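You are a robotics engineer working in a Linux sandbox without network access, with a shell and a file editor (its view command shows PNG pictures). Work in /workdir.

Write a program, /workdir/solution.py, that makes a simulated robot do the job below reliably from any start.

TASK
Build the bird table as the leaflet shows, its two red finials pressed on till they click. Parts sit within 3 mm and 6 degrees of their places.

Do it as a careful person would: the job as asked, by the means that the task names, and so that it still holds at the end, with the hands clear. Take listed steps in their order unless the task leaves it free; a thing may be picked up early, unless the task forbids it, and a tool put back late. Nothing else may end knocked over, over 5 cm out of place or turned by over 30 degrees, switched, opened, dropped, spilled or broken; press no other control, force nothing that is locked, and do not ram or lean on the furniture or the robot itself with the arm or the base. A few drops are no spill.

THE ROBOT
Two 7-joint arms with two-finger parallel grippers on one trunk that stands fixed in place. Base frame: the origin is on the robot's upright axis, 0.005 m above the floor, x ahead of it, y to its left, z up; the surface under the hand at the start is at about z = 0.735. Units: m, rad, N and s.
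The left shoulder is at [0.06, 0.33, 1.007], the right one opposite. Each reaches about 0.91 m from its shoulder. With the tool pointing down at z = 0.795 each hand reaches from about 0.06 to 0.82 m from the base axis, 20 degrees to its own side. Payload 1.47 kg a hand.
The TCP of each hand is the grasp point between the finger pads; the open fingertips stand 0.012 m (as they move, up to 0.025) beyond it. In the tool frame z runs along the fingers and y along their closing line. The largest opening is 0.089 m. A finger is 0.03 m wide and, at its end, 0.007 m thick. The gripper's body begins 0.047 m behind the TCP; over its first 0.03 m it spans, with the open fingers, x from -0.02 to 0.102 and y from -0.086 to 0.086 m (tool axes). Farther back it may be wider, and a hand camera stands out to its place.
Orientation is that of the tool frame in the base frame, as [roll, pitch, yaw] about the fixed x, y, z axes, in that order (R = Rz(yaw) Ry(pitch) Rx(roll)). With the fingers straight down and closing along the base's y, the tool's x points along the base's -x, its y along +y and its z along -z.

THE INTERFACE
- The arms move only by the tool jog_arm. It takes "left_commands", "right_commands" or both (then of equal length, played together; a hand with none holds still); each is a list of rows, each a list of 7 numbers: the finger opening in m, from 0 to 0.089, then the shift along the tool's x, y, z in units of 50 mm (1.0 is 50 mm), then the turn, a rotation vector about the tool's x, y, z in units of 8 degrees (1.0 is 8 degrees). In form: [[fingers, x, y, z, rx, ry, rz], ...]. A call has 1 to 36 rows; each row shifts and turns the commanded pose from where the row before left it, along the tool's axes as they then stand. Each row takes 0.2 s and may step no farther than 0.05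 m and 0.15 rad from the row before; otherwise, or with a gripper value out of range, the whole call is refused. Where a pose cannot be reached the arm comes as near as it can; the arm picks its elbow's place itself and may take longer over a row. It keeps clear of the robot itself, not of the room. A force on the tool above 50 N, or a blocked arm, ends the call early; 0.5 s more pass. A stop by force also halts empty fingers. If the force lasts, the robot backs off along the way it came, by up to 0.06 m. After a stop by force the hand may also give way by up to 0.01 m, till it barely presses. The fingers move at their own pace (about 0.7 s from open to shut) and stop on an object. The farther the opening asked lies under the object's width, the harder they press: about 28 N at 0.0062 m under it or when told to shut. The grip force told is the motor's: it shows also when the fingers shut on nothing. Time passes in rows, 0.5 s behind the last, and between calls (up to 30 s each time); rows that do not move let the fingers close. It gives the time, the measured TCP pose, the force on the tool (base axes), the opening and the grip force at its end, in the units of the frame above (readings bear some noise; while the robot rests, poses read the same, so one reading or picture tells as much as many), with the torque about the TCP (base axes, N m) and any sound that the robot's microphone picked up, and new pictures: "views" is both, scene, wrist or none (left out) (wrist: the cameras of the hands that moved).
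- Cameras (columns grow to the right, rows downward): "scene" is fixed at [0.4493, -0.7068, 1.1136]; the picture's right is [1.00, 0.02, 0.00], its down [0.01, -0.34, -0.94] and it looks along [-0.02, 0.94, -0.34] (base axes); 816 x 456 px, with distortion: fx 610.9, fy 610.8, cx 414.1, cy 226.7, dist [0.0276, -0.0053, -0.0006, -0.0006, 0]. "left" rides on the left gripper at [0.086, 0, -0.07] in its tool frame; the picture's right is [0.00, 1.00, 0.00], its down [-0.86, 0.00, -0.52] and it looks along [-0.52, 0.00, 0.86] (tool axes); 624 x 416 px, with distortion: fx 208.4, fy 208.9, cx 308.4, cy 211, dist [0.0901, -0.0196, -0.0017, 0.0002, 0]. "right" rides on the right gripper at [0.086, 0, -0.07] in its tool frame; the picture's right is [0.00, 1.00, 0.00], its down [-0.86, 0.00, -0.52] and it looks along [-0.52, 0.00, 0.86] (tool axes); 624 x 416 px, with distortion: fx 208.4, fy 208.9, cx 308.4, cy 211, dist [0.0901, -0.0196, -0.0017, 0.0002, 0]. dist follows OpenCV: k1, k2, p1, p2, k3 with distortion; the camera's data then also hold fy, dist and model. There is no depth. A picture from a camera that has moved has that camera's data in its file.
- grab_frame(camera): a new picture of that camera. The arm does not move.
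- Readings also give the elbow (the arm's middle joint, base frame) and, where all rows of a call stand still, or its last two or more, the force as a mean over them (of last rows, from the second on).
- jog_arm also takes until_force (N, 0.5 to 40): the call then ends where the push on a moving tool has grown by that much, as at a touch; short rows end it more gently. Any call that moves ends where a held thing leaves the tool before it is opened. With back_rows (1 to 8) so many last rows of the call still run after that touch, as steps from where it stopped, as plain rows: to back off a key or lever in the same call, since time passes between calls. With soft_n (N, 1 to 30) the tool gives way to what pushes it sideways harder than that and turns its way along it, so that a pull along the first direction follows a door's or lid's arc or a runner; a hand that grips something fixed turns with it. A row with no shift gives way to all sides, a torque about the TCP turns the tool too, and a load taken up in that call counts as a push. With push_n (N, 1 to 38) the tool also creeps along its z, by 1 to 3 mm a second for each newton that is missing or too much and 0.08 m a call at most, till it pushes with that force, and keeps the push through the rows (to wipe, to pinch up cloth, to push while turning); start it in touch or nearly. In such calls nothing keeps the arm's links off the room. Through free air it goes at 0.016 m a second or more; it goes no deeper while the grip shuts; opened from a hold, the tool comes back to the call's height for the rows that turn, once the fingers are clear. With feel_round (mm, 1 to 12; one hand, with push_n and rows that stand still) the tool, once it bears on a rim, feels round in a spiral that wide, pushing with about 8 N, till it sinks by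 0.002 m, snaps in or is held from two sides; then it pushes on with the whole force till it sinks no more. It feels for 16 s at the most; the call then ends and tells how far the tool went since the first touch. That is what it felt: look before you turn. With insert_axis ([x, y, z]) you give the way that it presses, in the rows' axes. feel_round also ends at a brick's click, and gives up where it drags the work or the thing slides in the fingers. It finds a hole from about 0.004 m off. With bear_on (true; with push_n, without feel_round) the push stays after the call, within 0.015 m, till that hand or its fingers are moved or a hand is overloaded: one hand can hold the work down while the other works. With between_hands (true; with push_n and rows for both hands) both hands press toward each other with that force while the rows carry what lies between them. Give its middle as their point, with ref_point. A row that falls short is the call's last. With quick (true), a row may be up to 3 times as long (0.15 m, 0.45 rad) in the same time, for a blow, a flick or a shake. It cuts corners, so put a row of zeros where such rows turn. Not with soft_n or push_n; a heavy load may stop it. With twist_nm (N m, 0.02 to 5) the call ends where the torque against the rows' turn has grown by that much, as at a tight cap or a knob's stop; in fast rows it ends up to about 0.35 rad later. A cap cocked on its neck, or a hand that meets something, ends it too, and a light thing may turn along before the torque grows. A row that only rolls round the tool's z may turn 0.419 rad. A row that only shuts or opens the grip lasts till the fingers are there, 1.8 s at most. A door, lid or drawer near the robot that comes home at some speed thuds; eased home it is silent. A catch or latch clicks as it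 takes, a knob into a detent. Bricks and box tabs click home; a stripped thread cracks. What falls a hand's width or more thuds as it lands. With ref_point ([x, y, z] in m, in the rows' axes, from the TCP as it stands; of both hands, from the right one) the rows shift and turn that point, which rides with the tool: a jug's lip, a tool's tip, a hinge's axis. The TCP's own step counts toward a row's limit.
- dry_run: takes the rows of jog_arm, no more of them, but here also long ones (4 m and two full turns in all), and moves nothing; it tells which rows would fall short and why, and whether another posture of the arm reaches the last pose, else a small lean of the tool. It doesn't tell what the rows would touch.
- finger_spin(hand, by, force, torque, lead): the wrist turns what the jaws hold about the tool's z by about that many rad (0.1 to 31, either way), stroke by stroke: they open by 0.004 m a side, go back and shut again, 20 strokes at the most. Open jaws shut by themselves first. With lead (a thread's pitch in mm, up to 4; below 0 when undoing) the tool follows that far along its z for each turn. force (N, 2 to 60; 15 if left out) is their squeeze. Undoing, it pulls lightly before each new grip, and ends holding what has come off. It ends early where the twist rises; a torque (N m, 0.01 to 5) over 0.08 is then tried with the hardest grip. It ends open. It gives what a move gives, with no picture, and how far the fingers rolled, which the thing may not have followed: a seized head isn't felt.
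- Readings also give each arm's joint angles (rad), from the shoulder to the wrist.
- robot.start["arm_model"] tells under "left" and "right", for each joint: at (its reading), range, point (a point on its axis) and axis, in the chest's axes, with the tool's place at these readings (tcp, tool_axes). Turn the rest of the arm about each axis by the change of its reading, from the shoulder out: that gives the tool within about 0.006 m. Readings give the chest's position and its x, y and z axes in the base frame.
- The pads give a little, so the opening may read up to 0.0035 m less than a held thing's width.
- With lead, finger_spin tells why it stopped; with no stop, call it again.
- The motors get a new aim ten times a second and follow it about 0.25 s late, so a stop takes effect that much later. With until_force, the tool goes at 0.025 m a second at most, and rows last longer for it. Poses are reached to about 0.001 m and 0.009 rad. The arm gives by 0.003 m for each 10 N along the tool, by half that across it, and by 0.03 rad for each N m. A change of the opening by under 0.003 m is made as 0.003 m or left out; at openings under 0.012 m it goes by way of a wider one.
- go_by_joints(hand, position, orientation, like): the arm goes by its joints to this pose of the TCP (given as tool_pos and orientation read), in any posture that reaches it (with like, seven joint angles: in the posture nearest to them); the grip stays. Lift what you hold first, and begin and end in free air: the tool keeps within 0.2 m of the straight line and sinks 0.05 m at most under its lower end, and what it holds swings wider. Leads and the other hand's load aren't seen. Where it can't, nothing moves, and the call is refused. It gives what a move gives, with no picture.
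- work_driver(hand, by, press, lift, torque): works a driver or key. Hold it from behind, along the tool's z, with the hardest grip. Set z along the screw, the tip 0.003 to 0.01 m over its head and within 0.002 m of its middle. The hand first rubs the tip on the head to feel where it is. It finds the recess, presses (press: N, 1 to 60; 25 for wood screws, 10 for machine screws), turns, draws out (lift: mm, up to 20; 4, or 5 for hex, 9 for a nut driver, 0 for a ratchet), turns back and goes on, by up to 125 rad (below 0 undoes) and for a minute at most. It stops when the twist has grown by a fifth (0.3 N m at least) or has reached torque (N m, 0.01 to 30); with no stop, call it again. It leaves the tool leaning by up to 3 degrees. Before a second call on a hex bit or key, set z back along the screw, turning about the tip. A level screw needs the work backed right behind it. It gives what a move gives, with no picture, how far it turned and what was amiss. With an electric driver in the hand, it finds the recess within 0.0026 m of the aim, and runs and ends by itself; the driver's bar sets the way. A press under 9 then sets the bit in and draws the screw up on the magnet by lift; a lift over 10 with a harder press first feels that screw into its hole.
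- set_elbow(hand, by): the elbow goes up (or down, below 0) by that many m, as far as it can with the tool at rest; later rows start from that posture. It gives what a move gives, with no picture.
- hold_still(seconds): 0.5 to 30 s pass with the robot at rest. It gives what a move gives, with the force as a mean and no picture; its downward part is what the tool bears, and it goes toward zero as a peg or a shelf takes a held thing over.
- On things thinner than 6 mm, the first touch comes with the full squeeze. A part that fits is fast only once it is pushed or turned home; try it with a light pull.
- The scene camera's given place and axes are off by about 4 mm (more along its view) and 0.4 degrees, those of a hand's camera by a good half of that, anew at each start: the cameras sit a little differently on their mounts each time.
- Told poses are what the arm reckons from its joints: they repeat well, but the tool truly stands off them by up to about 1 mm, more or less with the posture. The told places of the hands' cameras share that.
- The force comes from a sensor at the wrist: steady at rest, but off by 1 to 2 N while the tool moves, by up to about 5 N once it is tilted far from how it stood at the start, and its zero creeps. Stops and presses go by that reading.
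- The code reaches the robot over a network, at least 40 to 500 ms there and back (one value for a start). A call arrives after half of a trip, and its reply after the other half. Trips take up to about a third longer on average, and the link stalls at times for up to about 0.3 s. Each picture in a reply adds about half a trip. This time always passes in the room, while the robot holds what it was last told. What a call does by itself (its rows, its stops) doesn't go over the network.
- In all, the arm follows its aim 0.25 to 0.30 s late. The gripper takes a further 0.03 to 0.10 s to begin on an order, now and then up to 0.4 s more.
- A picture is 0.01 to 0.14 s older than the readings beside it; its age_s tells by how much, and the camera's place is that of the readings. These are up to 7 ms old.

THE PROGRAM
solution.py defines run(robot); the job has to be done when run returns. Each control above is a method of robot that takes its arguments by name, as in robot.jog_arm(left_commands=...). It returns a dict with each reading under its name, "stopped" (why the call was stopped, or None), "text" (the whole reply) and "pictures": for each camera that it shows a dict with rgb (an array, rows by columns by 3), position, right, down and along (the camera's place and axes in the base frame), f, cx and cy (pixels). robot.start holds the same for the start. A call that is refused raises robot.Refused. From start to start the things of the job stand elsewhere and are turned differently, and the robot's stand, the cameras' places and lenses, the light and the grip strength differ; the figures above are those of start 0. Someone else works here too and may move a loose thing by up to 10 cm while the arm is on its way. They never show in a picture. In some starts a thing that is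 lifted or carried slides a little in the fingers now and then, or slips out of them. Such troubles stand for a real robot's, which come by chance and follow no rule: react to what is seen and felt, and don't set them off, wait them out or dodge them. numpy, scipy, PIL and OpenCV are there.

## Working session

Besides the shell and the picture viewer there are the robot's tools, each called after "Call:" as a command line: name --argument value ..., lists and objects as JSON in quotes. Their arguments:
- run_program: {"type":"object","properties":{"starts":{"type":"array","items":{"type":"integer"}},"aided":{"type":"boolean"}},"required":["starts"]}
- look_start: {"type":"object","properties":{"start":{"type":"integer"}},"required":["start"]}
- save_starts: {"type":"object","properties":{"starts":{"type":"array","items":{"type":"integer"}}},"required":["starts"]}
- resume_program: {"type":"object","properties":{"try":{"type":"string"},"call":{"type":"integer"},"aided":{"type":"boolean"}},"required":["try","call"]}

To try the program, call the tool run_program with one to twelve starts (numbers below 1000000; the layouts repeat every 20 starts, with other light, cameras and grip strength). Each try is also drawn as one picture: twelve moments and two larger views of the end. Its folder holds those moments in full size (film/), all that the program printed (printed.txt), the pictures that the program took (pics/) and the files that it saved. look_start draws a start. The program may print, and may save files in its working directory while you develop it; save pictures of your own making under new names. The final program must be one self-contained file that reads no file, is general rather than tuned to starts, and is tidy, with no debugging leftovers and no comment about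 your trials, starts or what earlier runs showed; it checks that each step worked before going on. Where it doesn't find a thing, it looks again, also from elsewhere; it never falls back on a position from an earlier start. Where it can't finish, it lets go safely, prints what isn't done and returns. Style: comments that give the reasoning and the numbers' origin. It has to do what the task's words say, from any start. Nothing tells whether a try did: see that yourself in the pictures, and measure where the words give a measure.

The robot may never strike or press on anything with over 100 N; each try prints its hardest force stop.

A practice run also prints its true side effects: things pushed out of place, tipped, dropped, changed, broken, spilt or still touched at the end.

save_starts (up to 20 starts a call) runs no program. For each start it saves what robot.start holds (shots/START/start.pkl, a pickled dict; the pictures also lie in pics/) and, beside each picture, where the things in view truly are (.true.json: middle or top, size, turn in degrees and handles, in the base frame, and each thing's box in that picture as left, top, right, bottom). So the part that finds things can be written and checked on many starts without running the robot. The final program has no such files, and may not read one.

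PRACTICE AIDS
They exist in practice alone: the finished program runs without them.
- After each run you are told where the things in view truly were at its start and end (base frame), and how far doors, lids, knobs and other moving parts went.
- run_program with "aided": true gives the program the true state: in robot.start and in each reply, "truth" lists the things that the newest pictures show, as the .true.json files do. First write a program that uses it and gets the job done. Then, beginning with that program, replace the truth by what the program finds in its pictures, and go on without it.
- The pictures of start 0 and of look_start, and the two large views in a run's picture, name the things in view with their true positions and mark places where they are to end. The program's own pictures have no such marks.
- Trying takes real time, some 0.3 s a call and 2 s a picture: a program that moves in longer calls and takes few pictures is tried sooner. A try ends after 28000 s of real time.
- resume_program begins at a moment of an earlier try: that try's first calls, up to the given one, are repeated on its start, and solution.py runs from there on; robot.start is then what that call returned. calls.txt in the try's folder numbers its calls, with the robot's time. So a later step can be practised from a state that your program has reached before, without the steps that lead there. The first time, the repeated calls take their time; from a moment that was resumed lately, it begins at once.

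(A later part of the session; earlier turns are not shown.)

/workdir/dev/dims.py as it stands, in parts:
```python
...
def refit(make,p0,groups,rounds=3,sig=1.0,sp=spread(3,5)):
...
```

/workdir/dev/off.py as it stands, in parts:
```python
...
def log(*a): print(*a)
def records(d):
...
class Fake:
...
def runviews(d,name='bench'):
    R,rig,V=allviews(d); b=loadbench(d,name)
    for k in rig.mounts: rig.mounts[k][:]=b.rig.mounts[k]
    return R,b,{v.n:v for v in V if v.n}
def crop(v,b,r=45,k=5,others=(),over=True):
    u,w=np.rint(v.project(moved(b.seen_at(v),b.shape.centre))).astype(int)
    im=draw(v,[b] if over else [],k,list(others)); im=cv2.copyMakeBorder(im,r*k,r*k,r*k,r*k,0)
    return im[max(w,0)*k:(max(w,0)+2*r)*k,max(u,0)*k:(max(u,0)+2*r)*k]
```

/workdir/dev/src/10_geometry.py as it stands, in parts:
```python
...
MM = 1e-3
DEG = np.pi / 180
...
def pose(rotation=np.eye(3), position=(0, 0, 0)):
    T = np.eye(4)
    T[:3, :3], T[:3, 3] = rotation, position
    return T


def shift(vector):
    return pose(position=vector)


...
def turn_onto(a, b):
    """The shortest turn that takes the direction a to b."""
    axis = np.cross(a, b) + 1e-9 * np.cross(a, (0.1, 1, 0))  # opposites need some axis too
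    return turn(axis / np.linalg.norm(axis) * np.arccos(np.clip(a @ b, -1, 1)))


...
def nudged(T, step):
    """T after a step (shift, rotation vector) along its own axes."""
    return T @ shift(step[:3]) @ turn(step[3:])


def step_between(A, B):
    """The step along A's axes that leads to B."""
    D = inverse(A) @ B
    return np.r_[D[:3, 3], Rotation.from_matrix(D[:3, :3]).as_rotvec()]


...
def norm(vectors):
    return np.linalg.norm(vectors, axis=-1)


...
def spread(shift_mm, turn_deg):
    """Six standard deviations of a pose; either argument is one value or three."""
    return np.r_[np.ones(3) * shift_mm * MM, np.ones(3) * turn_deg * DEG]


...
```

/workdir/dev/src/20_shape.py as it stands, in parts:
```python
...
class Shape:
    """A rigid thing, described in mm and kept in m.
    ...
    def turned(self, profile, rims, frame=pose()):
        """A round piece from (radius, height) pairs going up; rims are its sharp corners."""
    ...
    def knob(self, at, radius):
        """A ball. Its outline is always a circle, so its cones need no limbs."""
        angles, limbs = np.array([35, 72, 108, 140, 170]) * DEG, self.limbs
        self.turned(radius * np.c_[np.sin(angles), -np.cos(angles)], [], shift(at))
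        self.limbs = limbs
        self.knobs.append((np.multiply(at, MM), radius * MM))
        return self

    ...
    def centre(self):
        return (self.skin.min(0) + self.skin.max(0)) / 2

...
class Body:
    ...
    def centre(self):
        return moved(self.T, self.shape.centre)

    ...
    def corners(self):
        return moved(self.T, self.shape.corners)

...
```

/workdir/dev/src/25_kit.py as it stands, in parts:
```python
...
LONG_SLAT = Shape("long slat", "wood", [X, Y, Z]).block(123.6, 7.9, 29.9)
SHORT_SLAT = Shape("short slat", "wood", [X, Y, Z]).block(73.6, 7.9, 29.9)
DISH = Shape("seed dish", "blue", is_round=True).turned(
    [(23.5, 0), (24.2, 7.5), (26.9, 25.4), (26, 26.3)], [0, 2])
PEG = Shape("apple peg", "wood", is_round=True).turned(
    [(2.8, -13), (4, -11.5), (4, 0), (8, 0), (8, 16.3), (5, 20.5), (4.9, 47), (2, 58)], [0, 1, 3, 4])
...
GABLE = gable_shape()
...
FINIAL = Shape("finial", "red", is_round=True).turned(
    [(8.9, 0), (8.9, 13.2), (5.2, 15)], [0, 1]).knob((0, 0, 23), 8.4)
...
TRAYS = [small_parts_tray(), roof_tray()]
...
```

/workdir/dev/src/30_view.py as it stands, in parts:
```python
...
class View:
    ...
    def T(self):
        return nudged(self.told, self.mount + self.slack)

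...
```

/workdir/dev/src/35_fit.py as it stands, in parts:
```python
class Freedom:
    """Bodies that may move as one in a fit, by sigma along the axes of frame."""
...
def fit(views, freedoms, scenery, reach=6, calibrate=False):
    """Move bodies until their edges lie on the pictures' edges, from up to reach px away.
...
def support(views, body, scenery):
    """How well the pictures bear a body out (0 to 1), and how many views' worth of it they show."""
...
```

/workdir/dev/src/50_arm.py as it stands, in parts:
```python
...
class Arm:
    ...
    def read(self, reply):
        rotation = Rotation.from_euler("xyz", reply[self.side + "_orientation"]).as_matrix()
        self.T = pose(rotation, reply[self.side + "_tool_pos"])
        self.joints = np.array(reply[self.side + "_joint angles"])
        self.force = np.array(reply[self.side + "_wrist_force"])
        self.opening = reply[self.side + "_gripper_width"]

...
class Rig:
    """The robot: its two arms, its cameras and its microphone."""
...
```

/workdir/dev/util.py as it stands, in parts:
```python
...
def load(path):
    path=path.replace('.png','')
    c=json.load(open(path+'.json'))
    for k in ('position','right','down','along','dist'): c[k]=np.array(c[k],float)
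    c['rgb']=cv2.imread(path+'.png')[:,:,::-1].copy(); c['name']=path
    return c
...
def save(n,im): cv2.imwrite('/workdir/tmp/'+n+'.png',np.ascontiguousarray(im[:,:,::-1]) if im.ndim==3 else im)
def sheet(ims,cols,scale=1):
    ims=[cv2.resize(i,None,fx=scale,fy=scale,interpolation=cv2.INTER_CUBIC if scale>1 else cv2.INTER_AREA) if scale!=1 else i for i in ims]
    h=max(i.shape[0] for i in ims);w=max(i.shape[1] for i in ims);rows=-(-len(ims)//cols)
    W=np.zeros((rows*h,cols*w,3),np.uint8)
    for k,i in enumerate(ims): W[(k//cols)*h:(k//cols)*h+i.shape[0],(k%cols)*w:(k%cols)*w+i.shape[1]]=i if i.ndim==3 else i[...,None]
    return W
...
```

View /workdir/tmp/a.png

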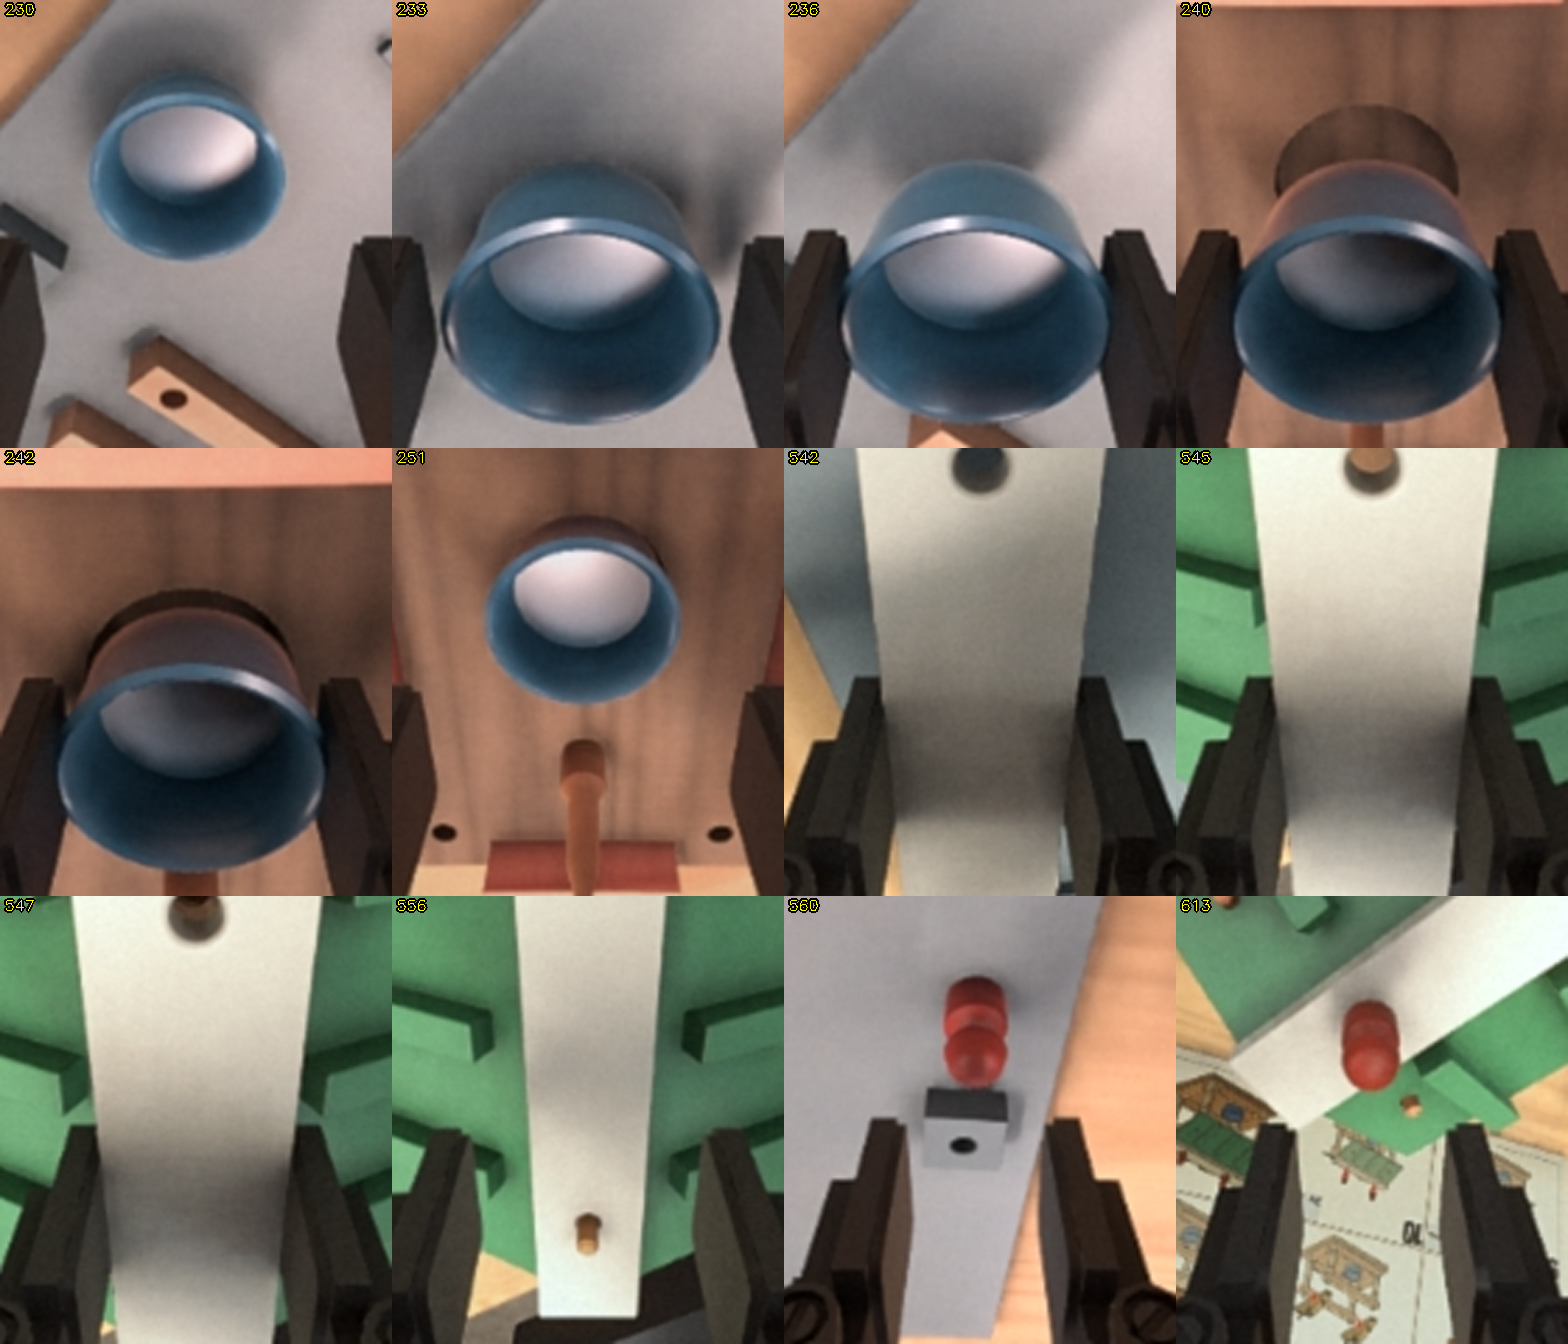

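```bash
cd /workdir/dev && cat > t11.py <<'E'
from off import *
# commanded vs measured
R=records('009_start38'); rig=Rig(Fake(R)); 
for i,(n,k,o) in enumerate(R):
    if not isinstance(o,dict) or n in('start','grab_frame'): continue
    for a in rig.arms:
        prev=a.T; a.read(o)
        if n=='go_by_joints' and k['hand']==a.side:
            a.aim=pose(Rotation.from_euler('xyz',k['orientation']).as_matrix(),k['position']); old=prev
        elif a.side+'_commands' in k:
            old=a.aim
            for r in k[a.side+'_commands']: a.aim=nudged(a.aim,np.array(r[1:])*spread(50,8))
            if o['stopped']:
                way=step_between(old,a.aim); g=step_between(old,a.T)[:3]@way[:3]/(way[:3]@way[:3]); a.aim=nudged(old,way*np.clip(g,0,1))
        else: continue
        if 156<i<197 or 262<i<276:
            print(i,n[:3],'cmd',(a.aim[:3,3]-old[:3,3])/MM,'moved',(a.T[:3,3]-prev[:3,3])/MM,'err',(a.T[:3,3]-a.aim[:3,3])/MM,a.aim[:3,:3]@step_between(a.aim,a.T)[3:]/DEG,'S' if o['stopped'] else '',a.joints.round(3).tolist())
print(R[167][2]['text'][:600])
E
timeout 100 python t11.py
```

```text
157 go_ cmd [-23.05 456.24   0.24] moved [-22.7 456.8   0.2] err [ 0.35  0.56 -0.04] [-0.05 -0.12 -0.01]  [0.867, 0.754, 0.0, 1.279, 0.0, 1.107, 1.435]
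158 jog cmd [  0.     0.   -23.11] moved [ -0.5   0.3 -22.9] err [-0.15  0.86  0.17] [ 0.04 -0.18 -0.24]  [0.867, 0.778, 0.0, 1.304, 0.0, 1.056, 1.438]
160 jog cmd [  0.32  -0.37 -18.97] moved [  0.7  -1.1 -18.6] err [0.23 0.13 0.54] [ 0.27  0.01 -0.19]  [0.871, 0.798, -0.003, 1.328, -0.007, 1.009, 1.443]
162 jog cmd [ 0.41 -0.4  -3.67] moved [-0.1  0.  -4.7] err [-0.29  0.53 -0.48] [-0.01  0.06 -0.2 ]  [0.871, 0.803, -0.003, 1.332, -0.007, 1.0, 1.443]
163 jog cmd [ 0.29 -0.53  0.48] moved [ 0.7 -1.4  1.5] err [ 0.12 -0.34  0.53] [0.02 0.09 0.12]  [0.867, 0.799, -0.002, 1.335, -0.009, 1.0, 1.433]
164 jog cmd [-0.41  0.87 -1.02] moved [-0.6  1.5 -1.4] err [-0.07  0.3   0.15] [-0.    0.02 -0.08]  [0.871, 0.805, -0.003, 1.332, -0.007, 0.998, 1.443]
165 jog cmd [ 0.19 -0.63  0.38] moved [-0.6 -1.1 -0.4] err [-0.86 -0.17 -0.64] [-0.03 -0.05 -0.28]  [0.871, 0.801, -0.003, 1.339, -0.007, 0.997, 1.442]
166 jog cmd [0.79 0.47 0.78] moved [1.6 0.8 1.4] err [-0.04  0.16 -0.02] [ 0.01 -0.02  0.04]  [0.869, 0.803, -0.002, 1.328, -0.009, 1.002, 1.433]
167 jog cmd [-0.01  0.   -4.32] moved [ 0.  -0.1 -4.3] err [-0.03  0.06  0.  ] [-0.02 -0.06  0.04] S [0.869, 0.81, -0.003, 1.33, -0.009, 0.993, 1.433]
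168 jog cmd [0. 0. 0.] moved [0.4 0.4 0. ] err [0.37 0.46 0.  ] [-0.02 -0.06  0.04] S [0.869, 0.813, -0.003, 1.325, -0.009, 0.997, 1.433]
169 jog cmd [-0.84 -0.17  7.68] moved [-1.8 -1.1  7.3] err [-0.59 -0.47 -0.38] [-0.01  0.06 -0.08]  [0.871, 0.794, -0.003, 1.333, -0.007, 1.005, 1.44]
171 jog cmd [-0.   -0.33 -4.44] moved [ 0.   0.2 -3.8] err [-0.59  0.06  0.26] [ 0.06 -0.08 -0.26]  [0.871, 0.801, -0.003, 1.335, -0.007, 0.998, 1.442]
172 jog cmd [ 0.59 -0.06 -0.26] moved [ 1.  -0.5 -0.4] err [-0.18 -0.39  0.11] [ 0.13 -0.02 -0.  ]  [0.867, 0.803, -0.002, 1.333, -0.007, 0.998, 1.433]
173 jog cmd [-0.41  0.44  0.14] moved [0.3 1.2 0.3] err [0.53 0.37 0.27] [0.2  0.03 0.25]  [0.869, 0.806, -0.003, 1.326, -0.009, 1.002, 1.433]
174 jog cmd [-0.71 -0.76 -0.15] moved [-1.4 -0.8 -0.3] err [-0.16  0.33  0.12] [ 0.24  0.03 -0.01]  [0.871, 0.801, -0.005, 1.337, -0.007, 0.997, 1.442]
175 jog cmd [0.69 0.04 0.14] moved [ 1.3 -0.3  0. ] err [ 0.45 -0.01 -0.02] [ 0.31  0.08 -0.27]  [0.869, 0.803, -0.005, 1.333, -0.007, 0.998, 1.44]
176 jog cmd [-0.    0.   -3.22] moved [-0.2  0.  -3.2] err [ 0.26 -0.01 -0.  ] [ 0.31  0.08 -0.27] S [0.869, 0.808, -0.005, 1.335, -0.007, 0.993, 1.44]
177 jog cmd [0. 0. 0.] moved [0.4 0.5 0. ] err [ 0.66  0.49 -0.  ] [ 0.31  0.08 -0.27] S [0.869, 0.81, -0.005, 1.33, -0.007, 0.995, 1.44]
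178 jog cmd [-0.15  0.33  7.34] moved [-0.8 -0.4  7.3] err [ 0.   -0.24 -0.04] [ 0.07  0.05 -0.26]  [0.871, 0.796, -0.005, 1.332, -0.007, 1.007, 1.442]
180 jog cmd [-0.25 -0.56 -3.87] moved [-0.4 -0.6 -3.9] err [-0.15 -0.28 -0.07] [-0.19 -0.01 -0.27]  [0.869, 0.799, -0.005, 1.34, -0.007, 0.997, 1.44]
181 jog cmd [0.15 0.28 0.08] moved [ 0.   0.7 -0.3] err [-0.29  0.14 -0.45] [-0.13 -0.18 -0.01]  [0.869, 0.798, -0.002, 1.342, -0.007, 0.99, 1.431]
182 jog cmd [ 0.15 -0.42  0.37] moved [ 0.7 -0.4  1.7] err [0.26 0.17 0.88] [-0.11  0.14  0.24]  [0.864, 0.799, 0.0, 1.333, -0.002, 1.004, 1.428]
183 jog cmd [-0.55 -0.02 -1.33] moved [-0.4 -0.2 -2.3] err [ 0.4  -0.02 -0.1 ] [ 0.25 -0.08 -0.02]  [0.867, 0.794, -0.003, 1.354, -0.003, 0.979, 1.438]
184 jog cmd [-0.15  0.18  0.97] moved [-0.3 -0.1  0.9] err [ 0.25 -0.3  -0.17] [ 0.08 -0.17 -0.29]  [0.871, 0.799, -0.005, 1.34, -0.007, 0.995, 1.44]
185 jog cmd [-0.01  0.   -3.77] moved [ 0.4  0.2 -3.6] err [ 0.66 -0.1  -0.  ] [ 0.11 -0.13 -0.29] S [0.871, 0.805, -0.005, 1.34, -0.007, 0.99, 1.44]
186 jog cmd [0. 0. 0.] moved [0.4 0.4 0. ] err [ 1.06  0.3  -0.  ] [ 0.06 -0.1  -0.29] S [0.871, 0.806, -0.005, 1.335, -0.007, 0.991, 1.44]
187 jog cmd [0.63 0.32 7.67] moved [-0.4  0.   7.8] err [ 0.03 -0.01  0.13] [-0.09 -0.07 -0.26]  [0.871, 0.794, -0.005, 1.335, -0.007, 1.005, 1.44]
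189 jog cmd [ 0.29  0.69 -3.71] moved [ 0.3  0.8 -3.3] err [0.04 0.09 0.54] [-0.   -0.24 -0.18]  [0.871, 0.803, -0.005, 1.328, -0.007, 1.002, 1.442]
190 jog cmd [-0.04 -0.09 -0.54] moved [ 0.  -0.3 -0.4] err [ 0.08 -0.12  0.67] [0.11 0.12 0.15]  [0.864, 0.806, 0.002, 1.323, -0.002, 1.007, 1.428]
191 jog cmd [-0.04  0.21 -0.14] moved [ 0.   0.3 -0.9] err [ 0.12 -0.03 -0.09] [ 0.02 -0.14 -0.03]  [0.871, 0.805, -0.005, 1.33, -0.005, 0.998, 1.442]
192 jog cmd [-0.04 -0.09  0.76] moved [0.1 0.  1.1] err [0.25 0.06 0.25] [ 0.   -0.3  -0.21]  [0.871, 0.803, -0.005, 1.33, -0.005, 1.002, 1.442]
193 jog cmd [-0.14 -0.09 -0.34] moved [-0.5  0.  -0.2] err [-0.11  0.15  0.39] [ 0.1  -0.06  0.13]  [0.866, 0.805, 0.0, 1.326, -0.002, 1.005, 1.429]
194 jog cmd [-0.01  0.   -4.32] moved [ 0.   0.3 -4.7] err [-0.1   0.45  0.  ] [0.   0.   0.13] S [0.866, 0.813, 0.0, 1.326, -0.002, 0.997, 1.429]
195 jog cmd [-0.   0.  -0.2] moved [-0.1  0.  -0.2] err [-0.2   0.45  0.  ] [0.   0.   0.13] S [0.866, 0.813, 0.0, 1.328, -0.002, 0.997, 1.429]
196 jog cmd [ 0.05 -0.28  8.76] moved [ 0.  -0.8  8.9] err [-0.25 -0.07  0.14] [ 0.1   0.24 -0.18]  [0.867, 0.799, -0.002, 1.326, -0.002, 1.012, 1.436]
263 jog cmd [ 0.  0. 25.] moved [ 0.  -0.2 25. ] err [ 0.06 -0.11  0.21] [ 0.22 -0.08 -0.12]  [-0.061, 0.033, 0.03, 2.147, -0.003, 0.962, -2.386]
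264 go_ cmd [  91.29 -193.39   -0.21] moved [  90.7 -192.4   -0.1] err [-0.59  0.99  0.11] [ 0.18 -0.06  0.1 ]  [0.328, 0.412, -0.017, 1.639, -0.002, 1.089, -2.346]
265 jog cmd [  0.     0.   -22.82] moved [  0.3  -1.4 -22.7] err [-0.29 -0.41  0.24] [ 0.18 -0.06  0.1 ]  [0.326, 0.436, -0.014, 1.669, -0.003, 1.035, -2.344]
267 jog cmd [ -0.89  -0.07 -19.36] moved [ -0.5   0.4 -19.9] err [ 0.1   0.06 -0.31] [ 0.07 -0.11 -0.01]  [0.323, 0.457, -0.01, 1.696, -0.005, 0.988, -2.342]
269 jog cmd [-0.24  0.27 -4.15] moved [ 0.2 -0.2 -4. ] err [ 0.54 -0.41 -0.16] [ 0.09 -0.07  0.01]  [0.323, 0.464, -0.01, 1.698, -0.005, 0.977, -2.342]
270 jog cmd [-0.54  0.41  0.16] moved [-0.8  0.2  0.5] err [ 0.27 -0.62  0.17] [ 0.18 -0.14  0.01]  [0.323, 0.459, -0.009, 1.705, -0.005, 0.976, -2.342]
271 jog cmd [ 0.26  0.21 -0.34] moved [ 0.   0.  -0.2] err [ 0.01 -0.83  0.31] [ 0.27 -0.2   0.02]  [0.323, 0.459, -0.009, 1.703, -0.005, 0.976, -2.342]
272 jog cmd [ 0.26  0.21 -0.14] moved [ 0.1  1.1 -0.2] err [-0.15  0.07  0.25] [-0.19 -0.11  0.02]  [0.316, 0.461, -0.007, 1.703, 0.003, 0.976, -2.351]
273 jog cmd [ 0.16 -0.89  0.06] moved [-0.2 -1.1 -0.1] err [-0.51 -0.14  0.09] [-0.1  -0.18  0.03]  [0.323, 0.459, -0.009, 1.705, -0.005, 0.976, -2.342]
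274 jog cmd [ -0.03   0.   -16.11] moved [  0.5  -0.3 -16.2] err [ 0.02 -0.45 -0.  ] [-0.1  -0.18  0.03] S [0.319, 0.483, -0.005, 1.717, -0.007, 0.939, -2.339]
275 jog cmd [0. 0. 0.] moved [0. 0. 0.] err [ 0.02 -0.45 -0.  ] [-0.1  -0.18  0.03]  [0.319, 0.483, -0.005, 1.717, -0.007, 0.939, -2.339]
clock: 310.8
left_tool_pos: [0.3299, 0.5498, 1.0705]
left_orientation: [-3.14, 0.001, 1.571]
left_wrist_force: [0.0, 0.3, -0.4]
left_moment: [-0.05, -0.01, 0.0]
left_gripper_width: 0.0179
left_finger_force: 0.1
left_joint angles: [-0.679, -0.442, -0.003, 2.169, -0.002, 1.415, 0.888]
left_elbow: [-0.0011, 0.2809, 1.294]
right_tool_pos: [0.4863, 0.1694, 0.8055]
right_orientation: [-3.135, -0.01, -0.562]
right_wrist_force: [0.2, 0.1, 0.7]
right_moment: [0.0, 0.01, 0.0]
right_gripper_width: 0.016
right_finger_force: 20.7
right_joint angles: [0.869, 0.81, -0.003, 1.33, -0.009, 0.993, 1.433]
right_e
```

```bash
cd /workdir/dev && cat > t12.py <<'E'
from dims import *
def groups_for(shape):
    G=[]
    for d in ['008_start33','008_start35','008_start37','008_start39','009_start38','009_start41']:
        R,b,V=runviews(d); D=pickle.load(open(f'/workdir/runs/{d}/bench.pkl','rb'))
        plans=[(int(l[1:l.index(']')]),l) for l in open(f'/workdir/runs/{d}/log.txt') if 'PLAN '+shape.name in l]
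        for body in b.loose:
            if body.shape is shape:
                until=min([n for n,l in plans],default=0)+10
                vs=[v for n,v in V.items() if (n<=D['n'] or n<until) and v.cam=='right' and norm(v.T[:3,3]-body.centre)<0.36]
                vs=[v for v in vs if support([v],body,b.bodies)[1]>0.5]
                T=body.T; c=body.centre
                if T[2,2]>0.9: body.T=shift(c)@turn_onto(T[:3,2],Z)@shift(-c)@T
                print(d,len(vs),'tilt',np.degrees(np.arccos(T[2,2])).round(1),'foot',(body.corners[:,2].min()-b.table)/MM)
                G.append((vs,body,b.bodies))
    return G
which=sys.argv[1]
if which=='peg':
    def mk(r,h,r2,h2,r3,h3,r4,h4): return Shape("apple peg","wood",is_round=True).turned([(2.8,-13),(4,-11.5),(4,0),(r,0),(r,h),(r2,h2),(r3,h3),(r4,h4)],[0,1,3,4,7])
    G=groups_for(PEG); refit(mk,[8,16.3,5,20.5,4.9,47,2,58],G,4,1.0,spread(3,0.05))
if which=='dish':
    def mk(r0,r1,r2,h2): return Shape("seed dish","blue",is_round=True).turned([(r0,0),(r1,7.5),(r2,h2),(r2-0.9,h2+0.9)],[0,2])
    G=groups_for(DISH); refit(mk,[23.5,24.2,26.9,25.4],G,4,1.0,spread(3,0.05))
if which=='fin':
    def mk(r,h,hb,rb): return Shape("finial","red",is_round=True).turned([(r,0),(r,h),(5.2,15)],[0,1]).knob((0,0,hb),rb)
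    G=groups_for(FINIAL); refit(mk,[8.9,13.2,23,8.4],G,4,1.0,spread(3,(0.05,0.05,3)))
print([round((g[1].corners[:,2].min()-np.mean([x.T[2,3] for x in g[2][:2]]))/MM,2) for g in G])
ims=[crop(v,b,30 if which!='dish' else 55,5 if which!='dish' else 3,B) for vs,b,B in G[-3:] for v in sorted(vs,key=lambda v:norm(v.T[:3,3]-b.centre))[:5]]
save(which,sheet(ims,5))
E
for w in peg dish fin; do timeout 300 python t12.py $w; done
```

```text
008_start33 4 tilt 0.6 foot 13.554584485084176
008_start35 0 tilt 0.7 foot 13.125909059045648
008_start37 4 tilt 0.4 foot 13.591802724473245
008_start39 4 tilt 0.8 foot 14.003733186193411
009_start38 6 tilt 0.4 foot 13.305195768364975
009_start41 6 tilt 0.4 foot 13.917035957727197
[ 7.96 15.41  5.19 20.22  4.82 45.69  1.92 57.57] +- [0.03 0.17 0.07 0.64 0.05 0.38 0.05 0.16] support 0.62 0.0
[ 7.95 15.26  5.25 20.47  4.82 45.22  1.92 57.54] +- [0.03 0.17 0.07 0.54 0.06 0.38 0.05 0.15] support 0.64 0.0
[ 7.95 15.26  5.26 20.46  4.83 45.09  1.91 57.56] +- [0.03 0.17 0.07 0.44 0.06 0.39 0.05 0.15] support 0.65 0.0
[ 7.95 15.26  5.26 20.46  4.83 45.06  1.91 57.57] +- [0.03 0.17 0.07 0.44 0.06 0.39 0.05 0.15] support 0.65 0.0
[np.float64(14.29), np.float64(13.21), np.float64(13.26), np.float64(14.5), np.float64(14.8), np.float64(14.83)]
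008_start33 4 tilt 1.7 foot 11.248504798111568
008_start35 1 tilt 0.9 foot 11.038690901407078
008_start37 4 tilt 2.5 foot 11.283680963564802
008_start39 4 tilt 1.6 foot 11.802520162866536
009_start38 9 tilt 2.2 foot 10.911559679758097
009_start41 10 tilt 6.2 foot 11.230427617909932
[23.5  24.06 26.89 25.09] +- [0.09 0.07 0.02 0.28] support 0.66 0.62
[23.56 23.95 26.89 24.69] +- [0.08 0.07 0.02 0.27] support 0.66 0.62
[23.64 23.79 26.91 24.51] +- [0.08 0.07 0.02 0.25] support 0.66 0.62
[23.62 23.6  26.92 24.54] +- [0.08 0.09 0.02 0.25] support 0.66 0.58
[np.float64(11.58), np.float64(9.59), np.float64(11.57), np.float64(12.6), np.float64(13.28), np.float64(13.26)]
008_start33 3 tilt 93.6 foot 11.32563110694329
008_start33 2 tilt 92.6 foot 10.967212499618295
008_start35 1 tilt 93.4 foot 10.962115116392667
008_start35 0 tilt 92.5 foot 0.2997334320903322
008_start37 3 tilt 92.9 foot 11.222999337515471
008_start37 2 tilt 1.6 foot -0.7223607337500937
008_start39 4 tilt 92.9 foot 11.778040110040576
008_start39 2 tilt 92.2 foot 11.72972972021924
009_start38 6 tilt 1.2 foot 11.732155856065573
009_start38 4 tilt 94.8 foot 11.193634477150937
009_start41 14 tilt 1.7 foot 11.733228812078833
009_start41 7 tilt 2.0 foot 11.672660826413273
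[ 8.78 12.78 23.    8.31] +- [0.03 0.08 0.07 0.02] support 0.65 0.0
[ 8.75 12.65 22.99  8.29] +- [0.02 0.07 0.06 0.02] support 0.67 0.0
[ 8.75 12.6  22.99  8.28] +- [0.02 0.07 0.06 0.02] support 0.68 0.0
[ 8.74 12.58 22.98  8.27] +- [0.02 0.08 0.06 0.02] support 0.68 0.0
[np.float64(12.21), np.float64(11.46), np.float64(6.63), np.float64(0.56), np.float64(10.32), np.float64(0.11), np.float64(12.08), np.float64(10.4), np.float64(11.85), np.float64(12.84), np.float64(11.85), np.float64(11.83)]
```

View /workdir/tmp/peg.png

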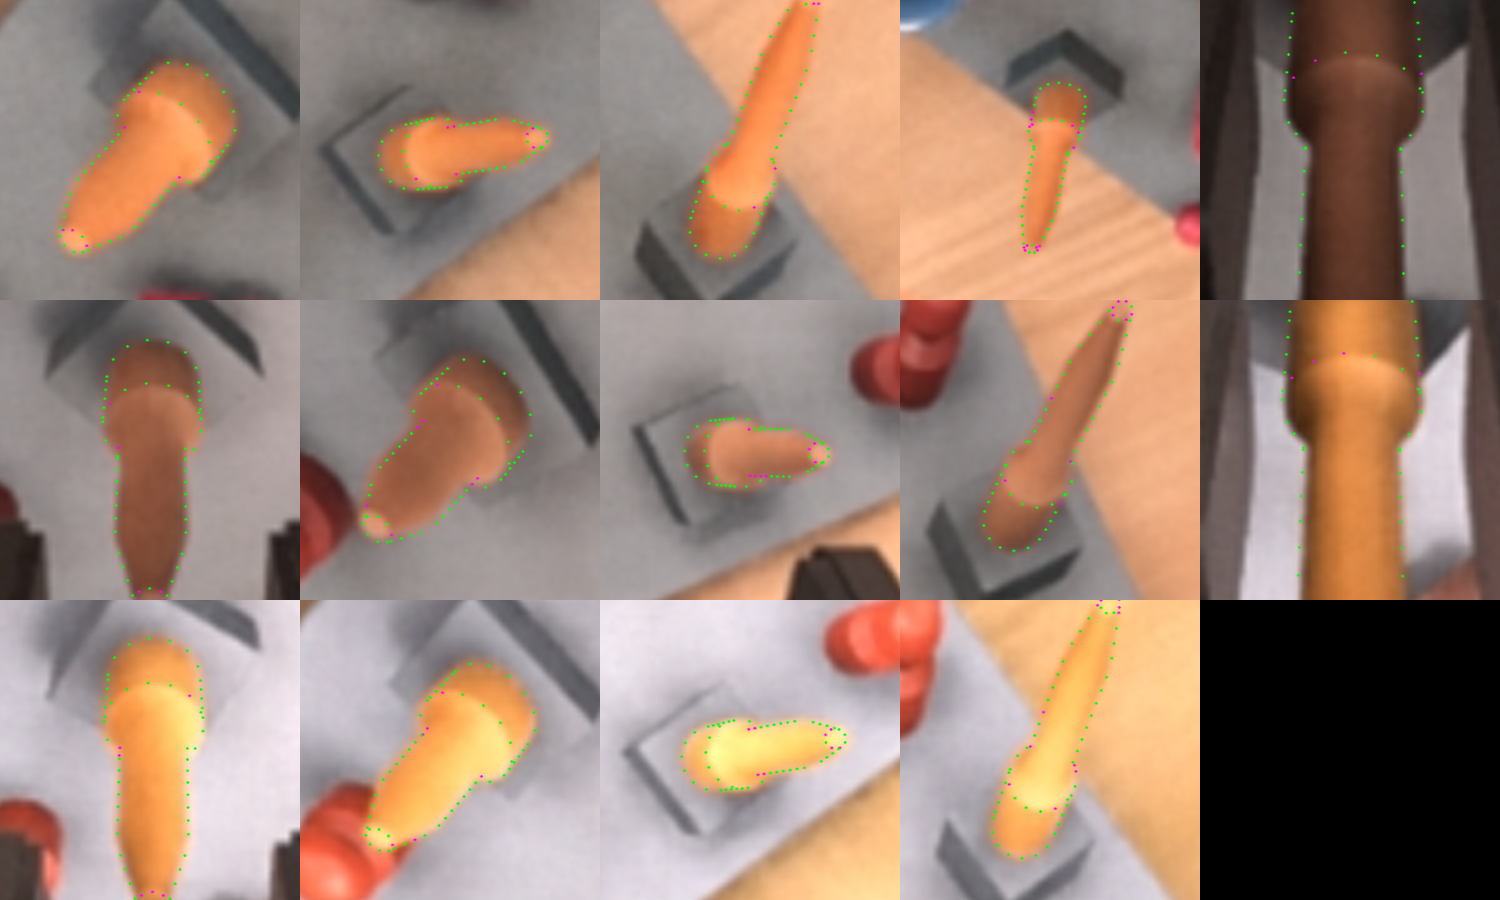

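View /workdir/tmp/dish.png

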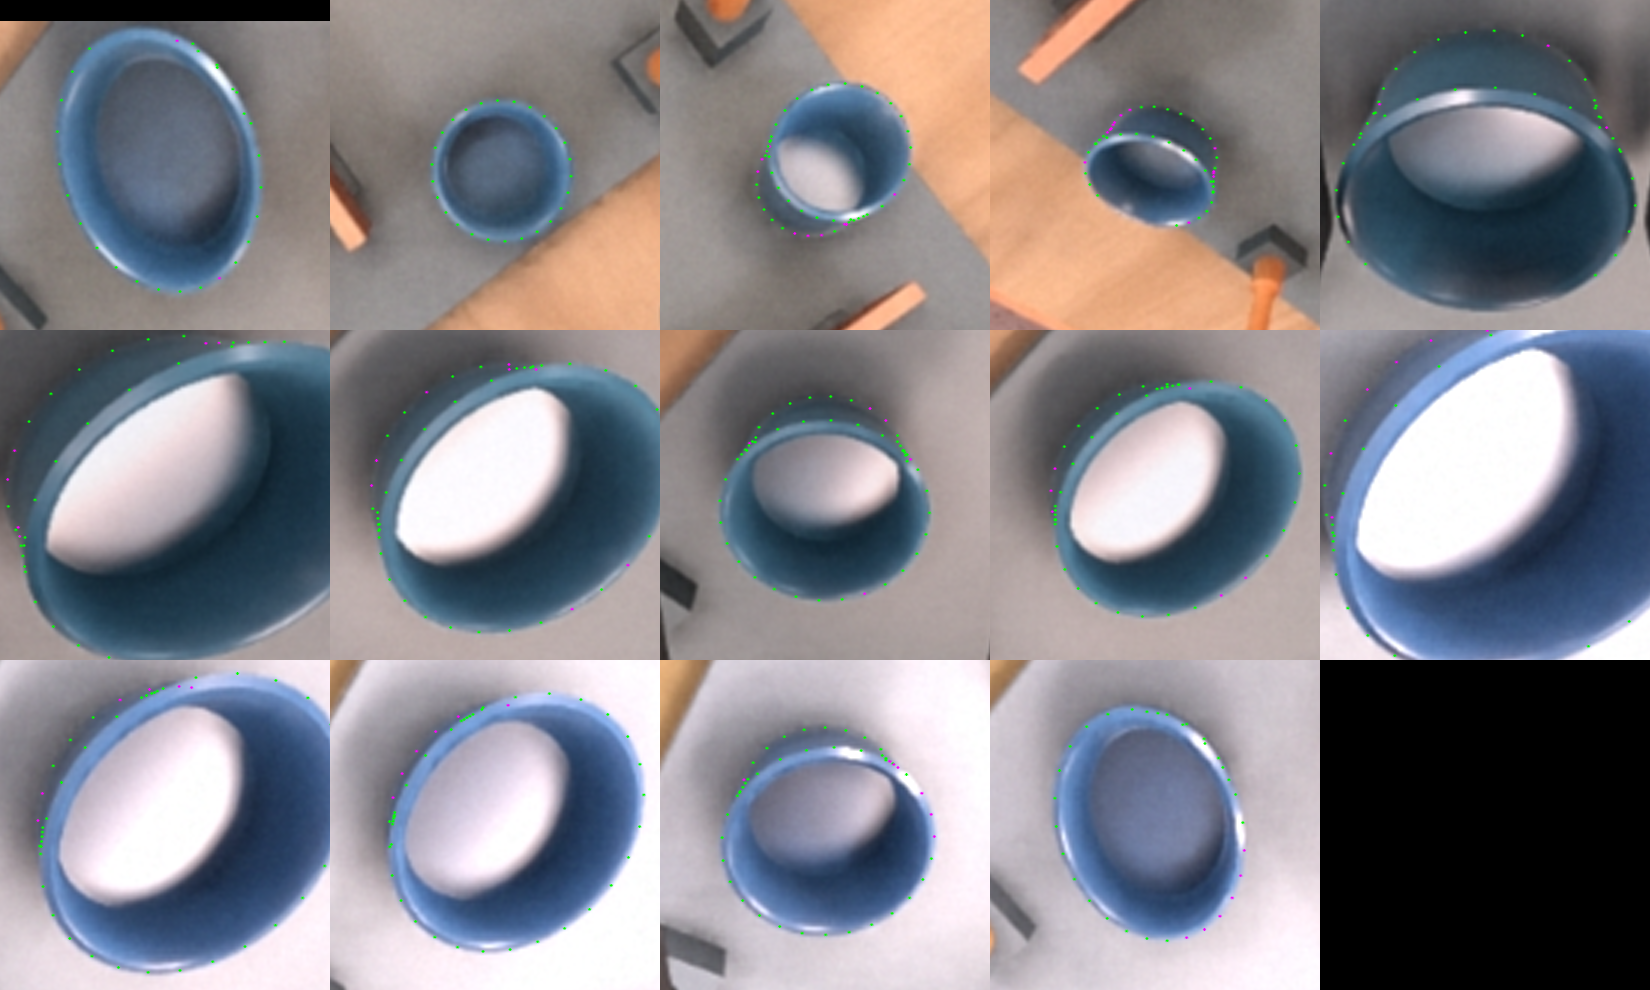

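View /workdir/tmp/fin.png

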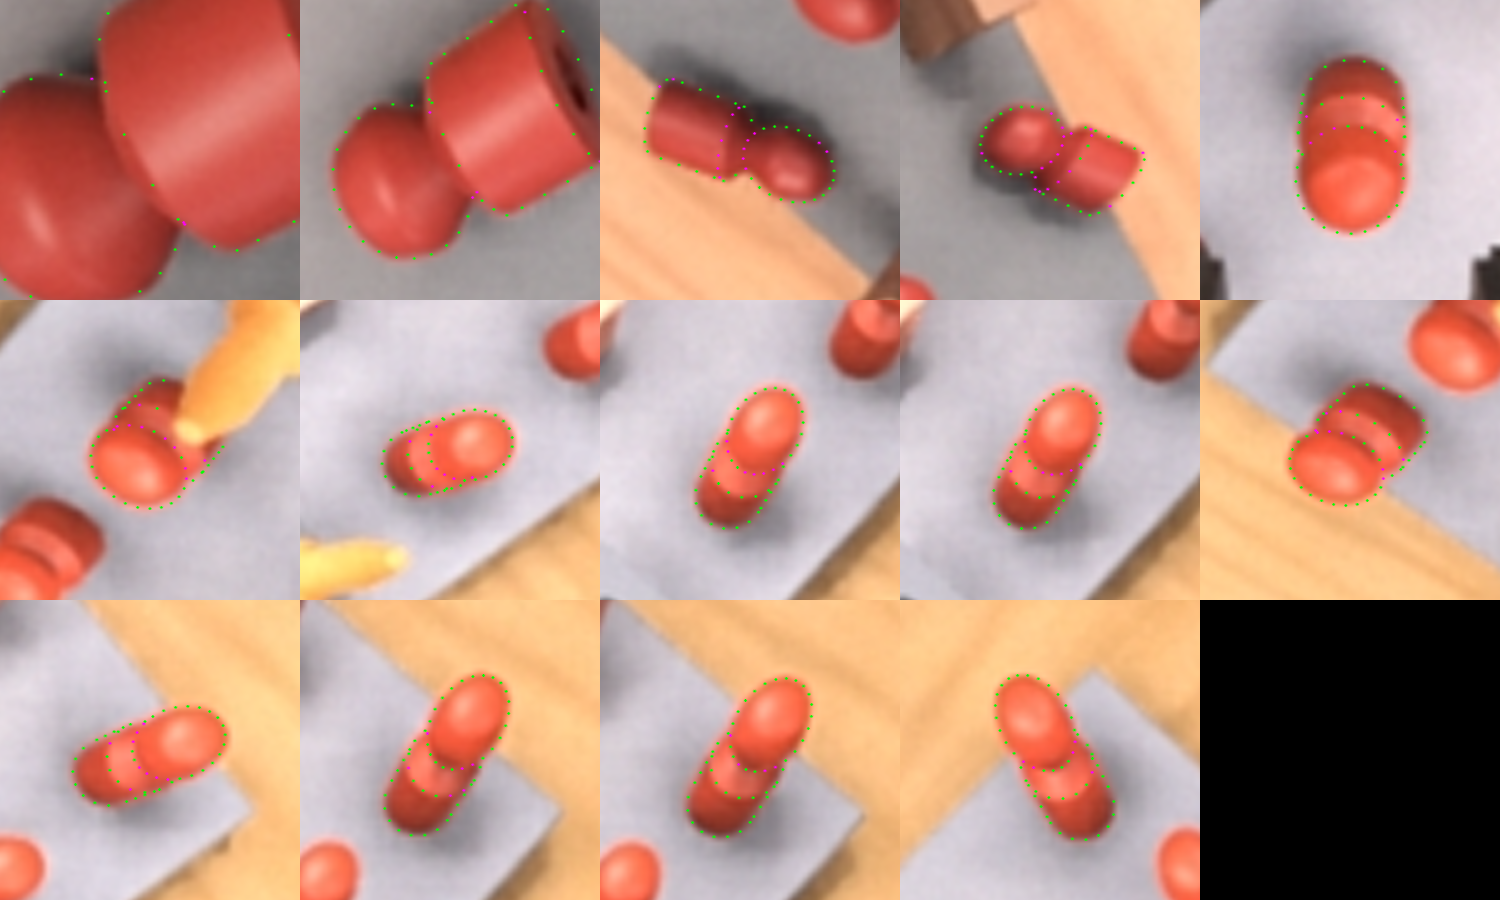

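```bash
cd /workdir/dev && cat > t12.py <<'E'
from dims import *
S=[]
for d in ['008_start33','008_start35','008_start37','008_start39','009_start38','009_start41']:
    R,b,V=runviews(d); D=pickle.load(open(f'/workdir/runs/{d}/bench.pkl','rb'))
    V={n:v for n,v in V.items() if n<=D['n']}
    for body in b.loose:
        T=body.T; c=body.centre
        if body.shape.is_round and T[2,2]>0.9: body.T=shift(c)@turn_onto(T[:3,2],Z)@shift(-c)@T
    fit(list(V.values()),[Freedom([x],spread(10,(.05,.05,3) if x.shape.is_round else 3)) for x in b.bodies],b.bodies,3,True)
    tr=[t for t in b.fixtures if t.shape is TRAYS[0]][0]; tr2=[t for t in b.fixtures if t.shape is TRAYS[1]][0]
    print(d,'table',round(b.table/MM,1),[round((t.centre[2]-t.shape.centre[2]-b.table)/MM,1).item() for t in (tr,tr2,b.built[0])],' '.join(f"{x.shape.name[:5]} {(x.corners[:,2].min() if x.T[2,2]<.9 else x.T[2,3])/MM-b.table/MM:.1f}" for x in b.loose))
    S.append((b,[v for v in V.values() if v.cam!='scene' and v.T[2,3]<1.1],tr))
def groups_for(shape,z):
    G=[]
    for b,V,tr in S:
        ref=np.mean([x.T[2,3] for x in b.loose if x.shape in(LONG_SLAT,SHORT_SLAT,GABLE)])
        for body in b.loose:
            if body.shape is shape and body.T[2,2]>.9 and body.T[2,3]>b.table+.005:
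                body.T[2,3]=ref+z*MM; G.append(([v for v in V if support([v],body,b.bodies)[1]>0.4],body,b.bodies))
    return G
sp=spread((3,3,.01),0.02)
def mk(h0,r,h,r3,h3,r4,h4): return Shape("apple peg","wood",is_round=True).turned([(2.8,-13),(4,-11.5),(4,h0),(r,h0),(r,h),(5.2,h+4.5),(r3,h3),(r4,h4)],[0,1,3,4,7])
refit(mk,[0.5,8,16.3,4.9,47,2,58],groups_for(PEG,14),4,1.0,sp)
def mk(r0,r1,r2,h2): return Shape("seed dish","blue",is_round=True).turned([(r0,0),(r1,7.5),(r2,h2),(r2-0.9,h2+0.9)],[0,2])
refit(mk,[23.5,24.2,26.9,25.4],groups_for(DISH,0),3,1.0,sp)
def mk(h0,r,h,hb,rb): return Shape("finial","red",is_round=True).turned([(r,h0),(r,h),(5.2,15)],[0,1]).knob((0,0,hb),rb)
refit(mk,[0,8.9,13.2,23,8.4],groups_for(FINIAL,0),3,1.0,sp)
E
timeout 500 python t12.py
```

```text
008_start33 table 729.8 [0.5, 0.1, 0.7] roof  11.8 roof  11.7 ridge 11.0 ridge 11.3 wall  11.3 wall  11.3 gable 11.4 gable 11.3 post 27.0 post 27.0 post 26.8 post 26.8 long  11.4 long  11.3 short 11.4 short 11.3 apple 25.2 seed  11.3 finia 11.4 finia 11.1
008_start35 table 742.6 [0.3, -0.2, 0.3] roof  10.8 roof  10.6 ridge 14.3 ridge 10.7 wall  11.1 wall  11.0 gable 11.1 gable 11.1 post 26.1 post 26.4 post 26.2 post 26.4 long  10.8 long  10.6 short 10.9 short 10.3 apple 24.8 seed  10.9 finia 11.0 finia 0.4
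008_start37 table 734.7 [0.8, -0.2, 0.6] roof  11.2 roof  11.5 ridge 13.9 ridge 11.0 wall  11.2 wall  11.4 gable 11.5 gable 11.5 post 26.1 post 26.6 post 26.5 post 26.0 long  11.6 long  11.7 short 11.6 short 11.8 apple 25.4 seed  11.6 finia 11.4 finia -0.5
008_start39 table 730.7 [0.7, -0.3, 0.4] roof  10.8 roof  10.8 ridge 11.6 ridge 11.1 wall  11.4 wall  11.4 gable 11.6 gable 11.5 post 26.1 post 26.4 post 26.1 post 26.0 long  11.5 long  11.5 short 11.7 short 11.6 apple 25.9 seed  11.8 finia 11.9 finia 11.8
009_start38 table 744.2 [0.6, -0.4, 0.2] roof  10.7 roof  10.4 ridge 16.0 ridge 11.0 wall  10.8 wall  11.1 gable 11.3 gable 11.1 post 26.1 post 26.0 post 25.9 post 26.2 long  11.2 long  11.3 short 11.3 short 11.3 apple 25.1 seed  11.1 finia 11.6 finia 11.2
009_start41 table 748.4 [0.4, -0.1, 0.5] roof  11.3 roof  11.2 ridge 15.9 ridge 10.9 wall  11.5 wall  11.5 gable 11.5 gable 11.4 post 26.7 post 26.7 post 26.6 post 26.5 long  11.3 long  11.5 short 11.5 short 11.5 apple 25.7 seed  11.1 finia 11.7 finia 11.7
[ 0.8   7.94 15.81  4.89 46.01  1.91 57.97] +- [0.16 0.03 0.14 0.05 0.4  0.06 0.12] support 0.77 0.71
[ 0.86  7.94 15.74  4.91 45.61  1.93 57.95] +- [0.15 0.03 0.13 0.05 0.37 0.05 0.12] support 0.78 0.71
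[ 0.87  7.94 15.73  4.92 45.49  1.93 57.94] +- [0.15 0.03 0.13 0.05 0.38 0.05 0.12] support 0.78 0.71
[ 0.88  7.94 15.73  4.93 45.46  1.93 57.94] +- [0.15 0.03 0.13 0.05 0.38 0.05 0.12] support 0.78 0.71
[23.12 23.95 26.81 25.18] +- [0.07 0.13 0.03 0.11] support 0.64 0.58
[22.88 23.78 26.8  25.15] +- [0.07 0.12 0.03 0.1 ] support 0.66 0.61
[22.76 23.74 26.78 25.06] +- [0.08 0.12 0.03 0.12] support 0.67 0.62
[ 0.88  8.81 12.92 23.3   8.38] +- [0.22 0.05 0.2  0.15 0.05] support 0.79 0.77
[ 0.96  8.8  12.86 23.35  8.37] +- [0.21 0.05 0.2  0.15 0.05] support 0.8 0.79
[ 0.98  8.8  12.85 23.36  8.37] +- [0.21 0.05 0.2  0.15 0.05] support 0.8 0.79
```

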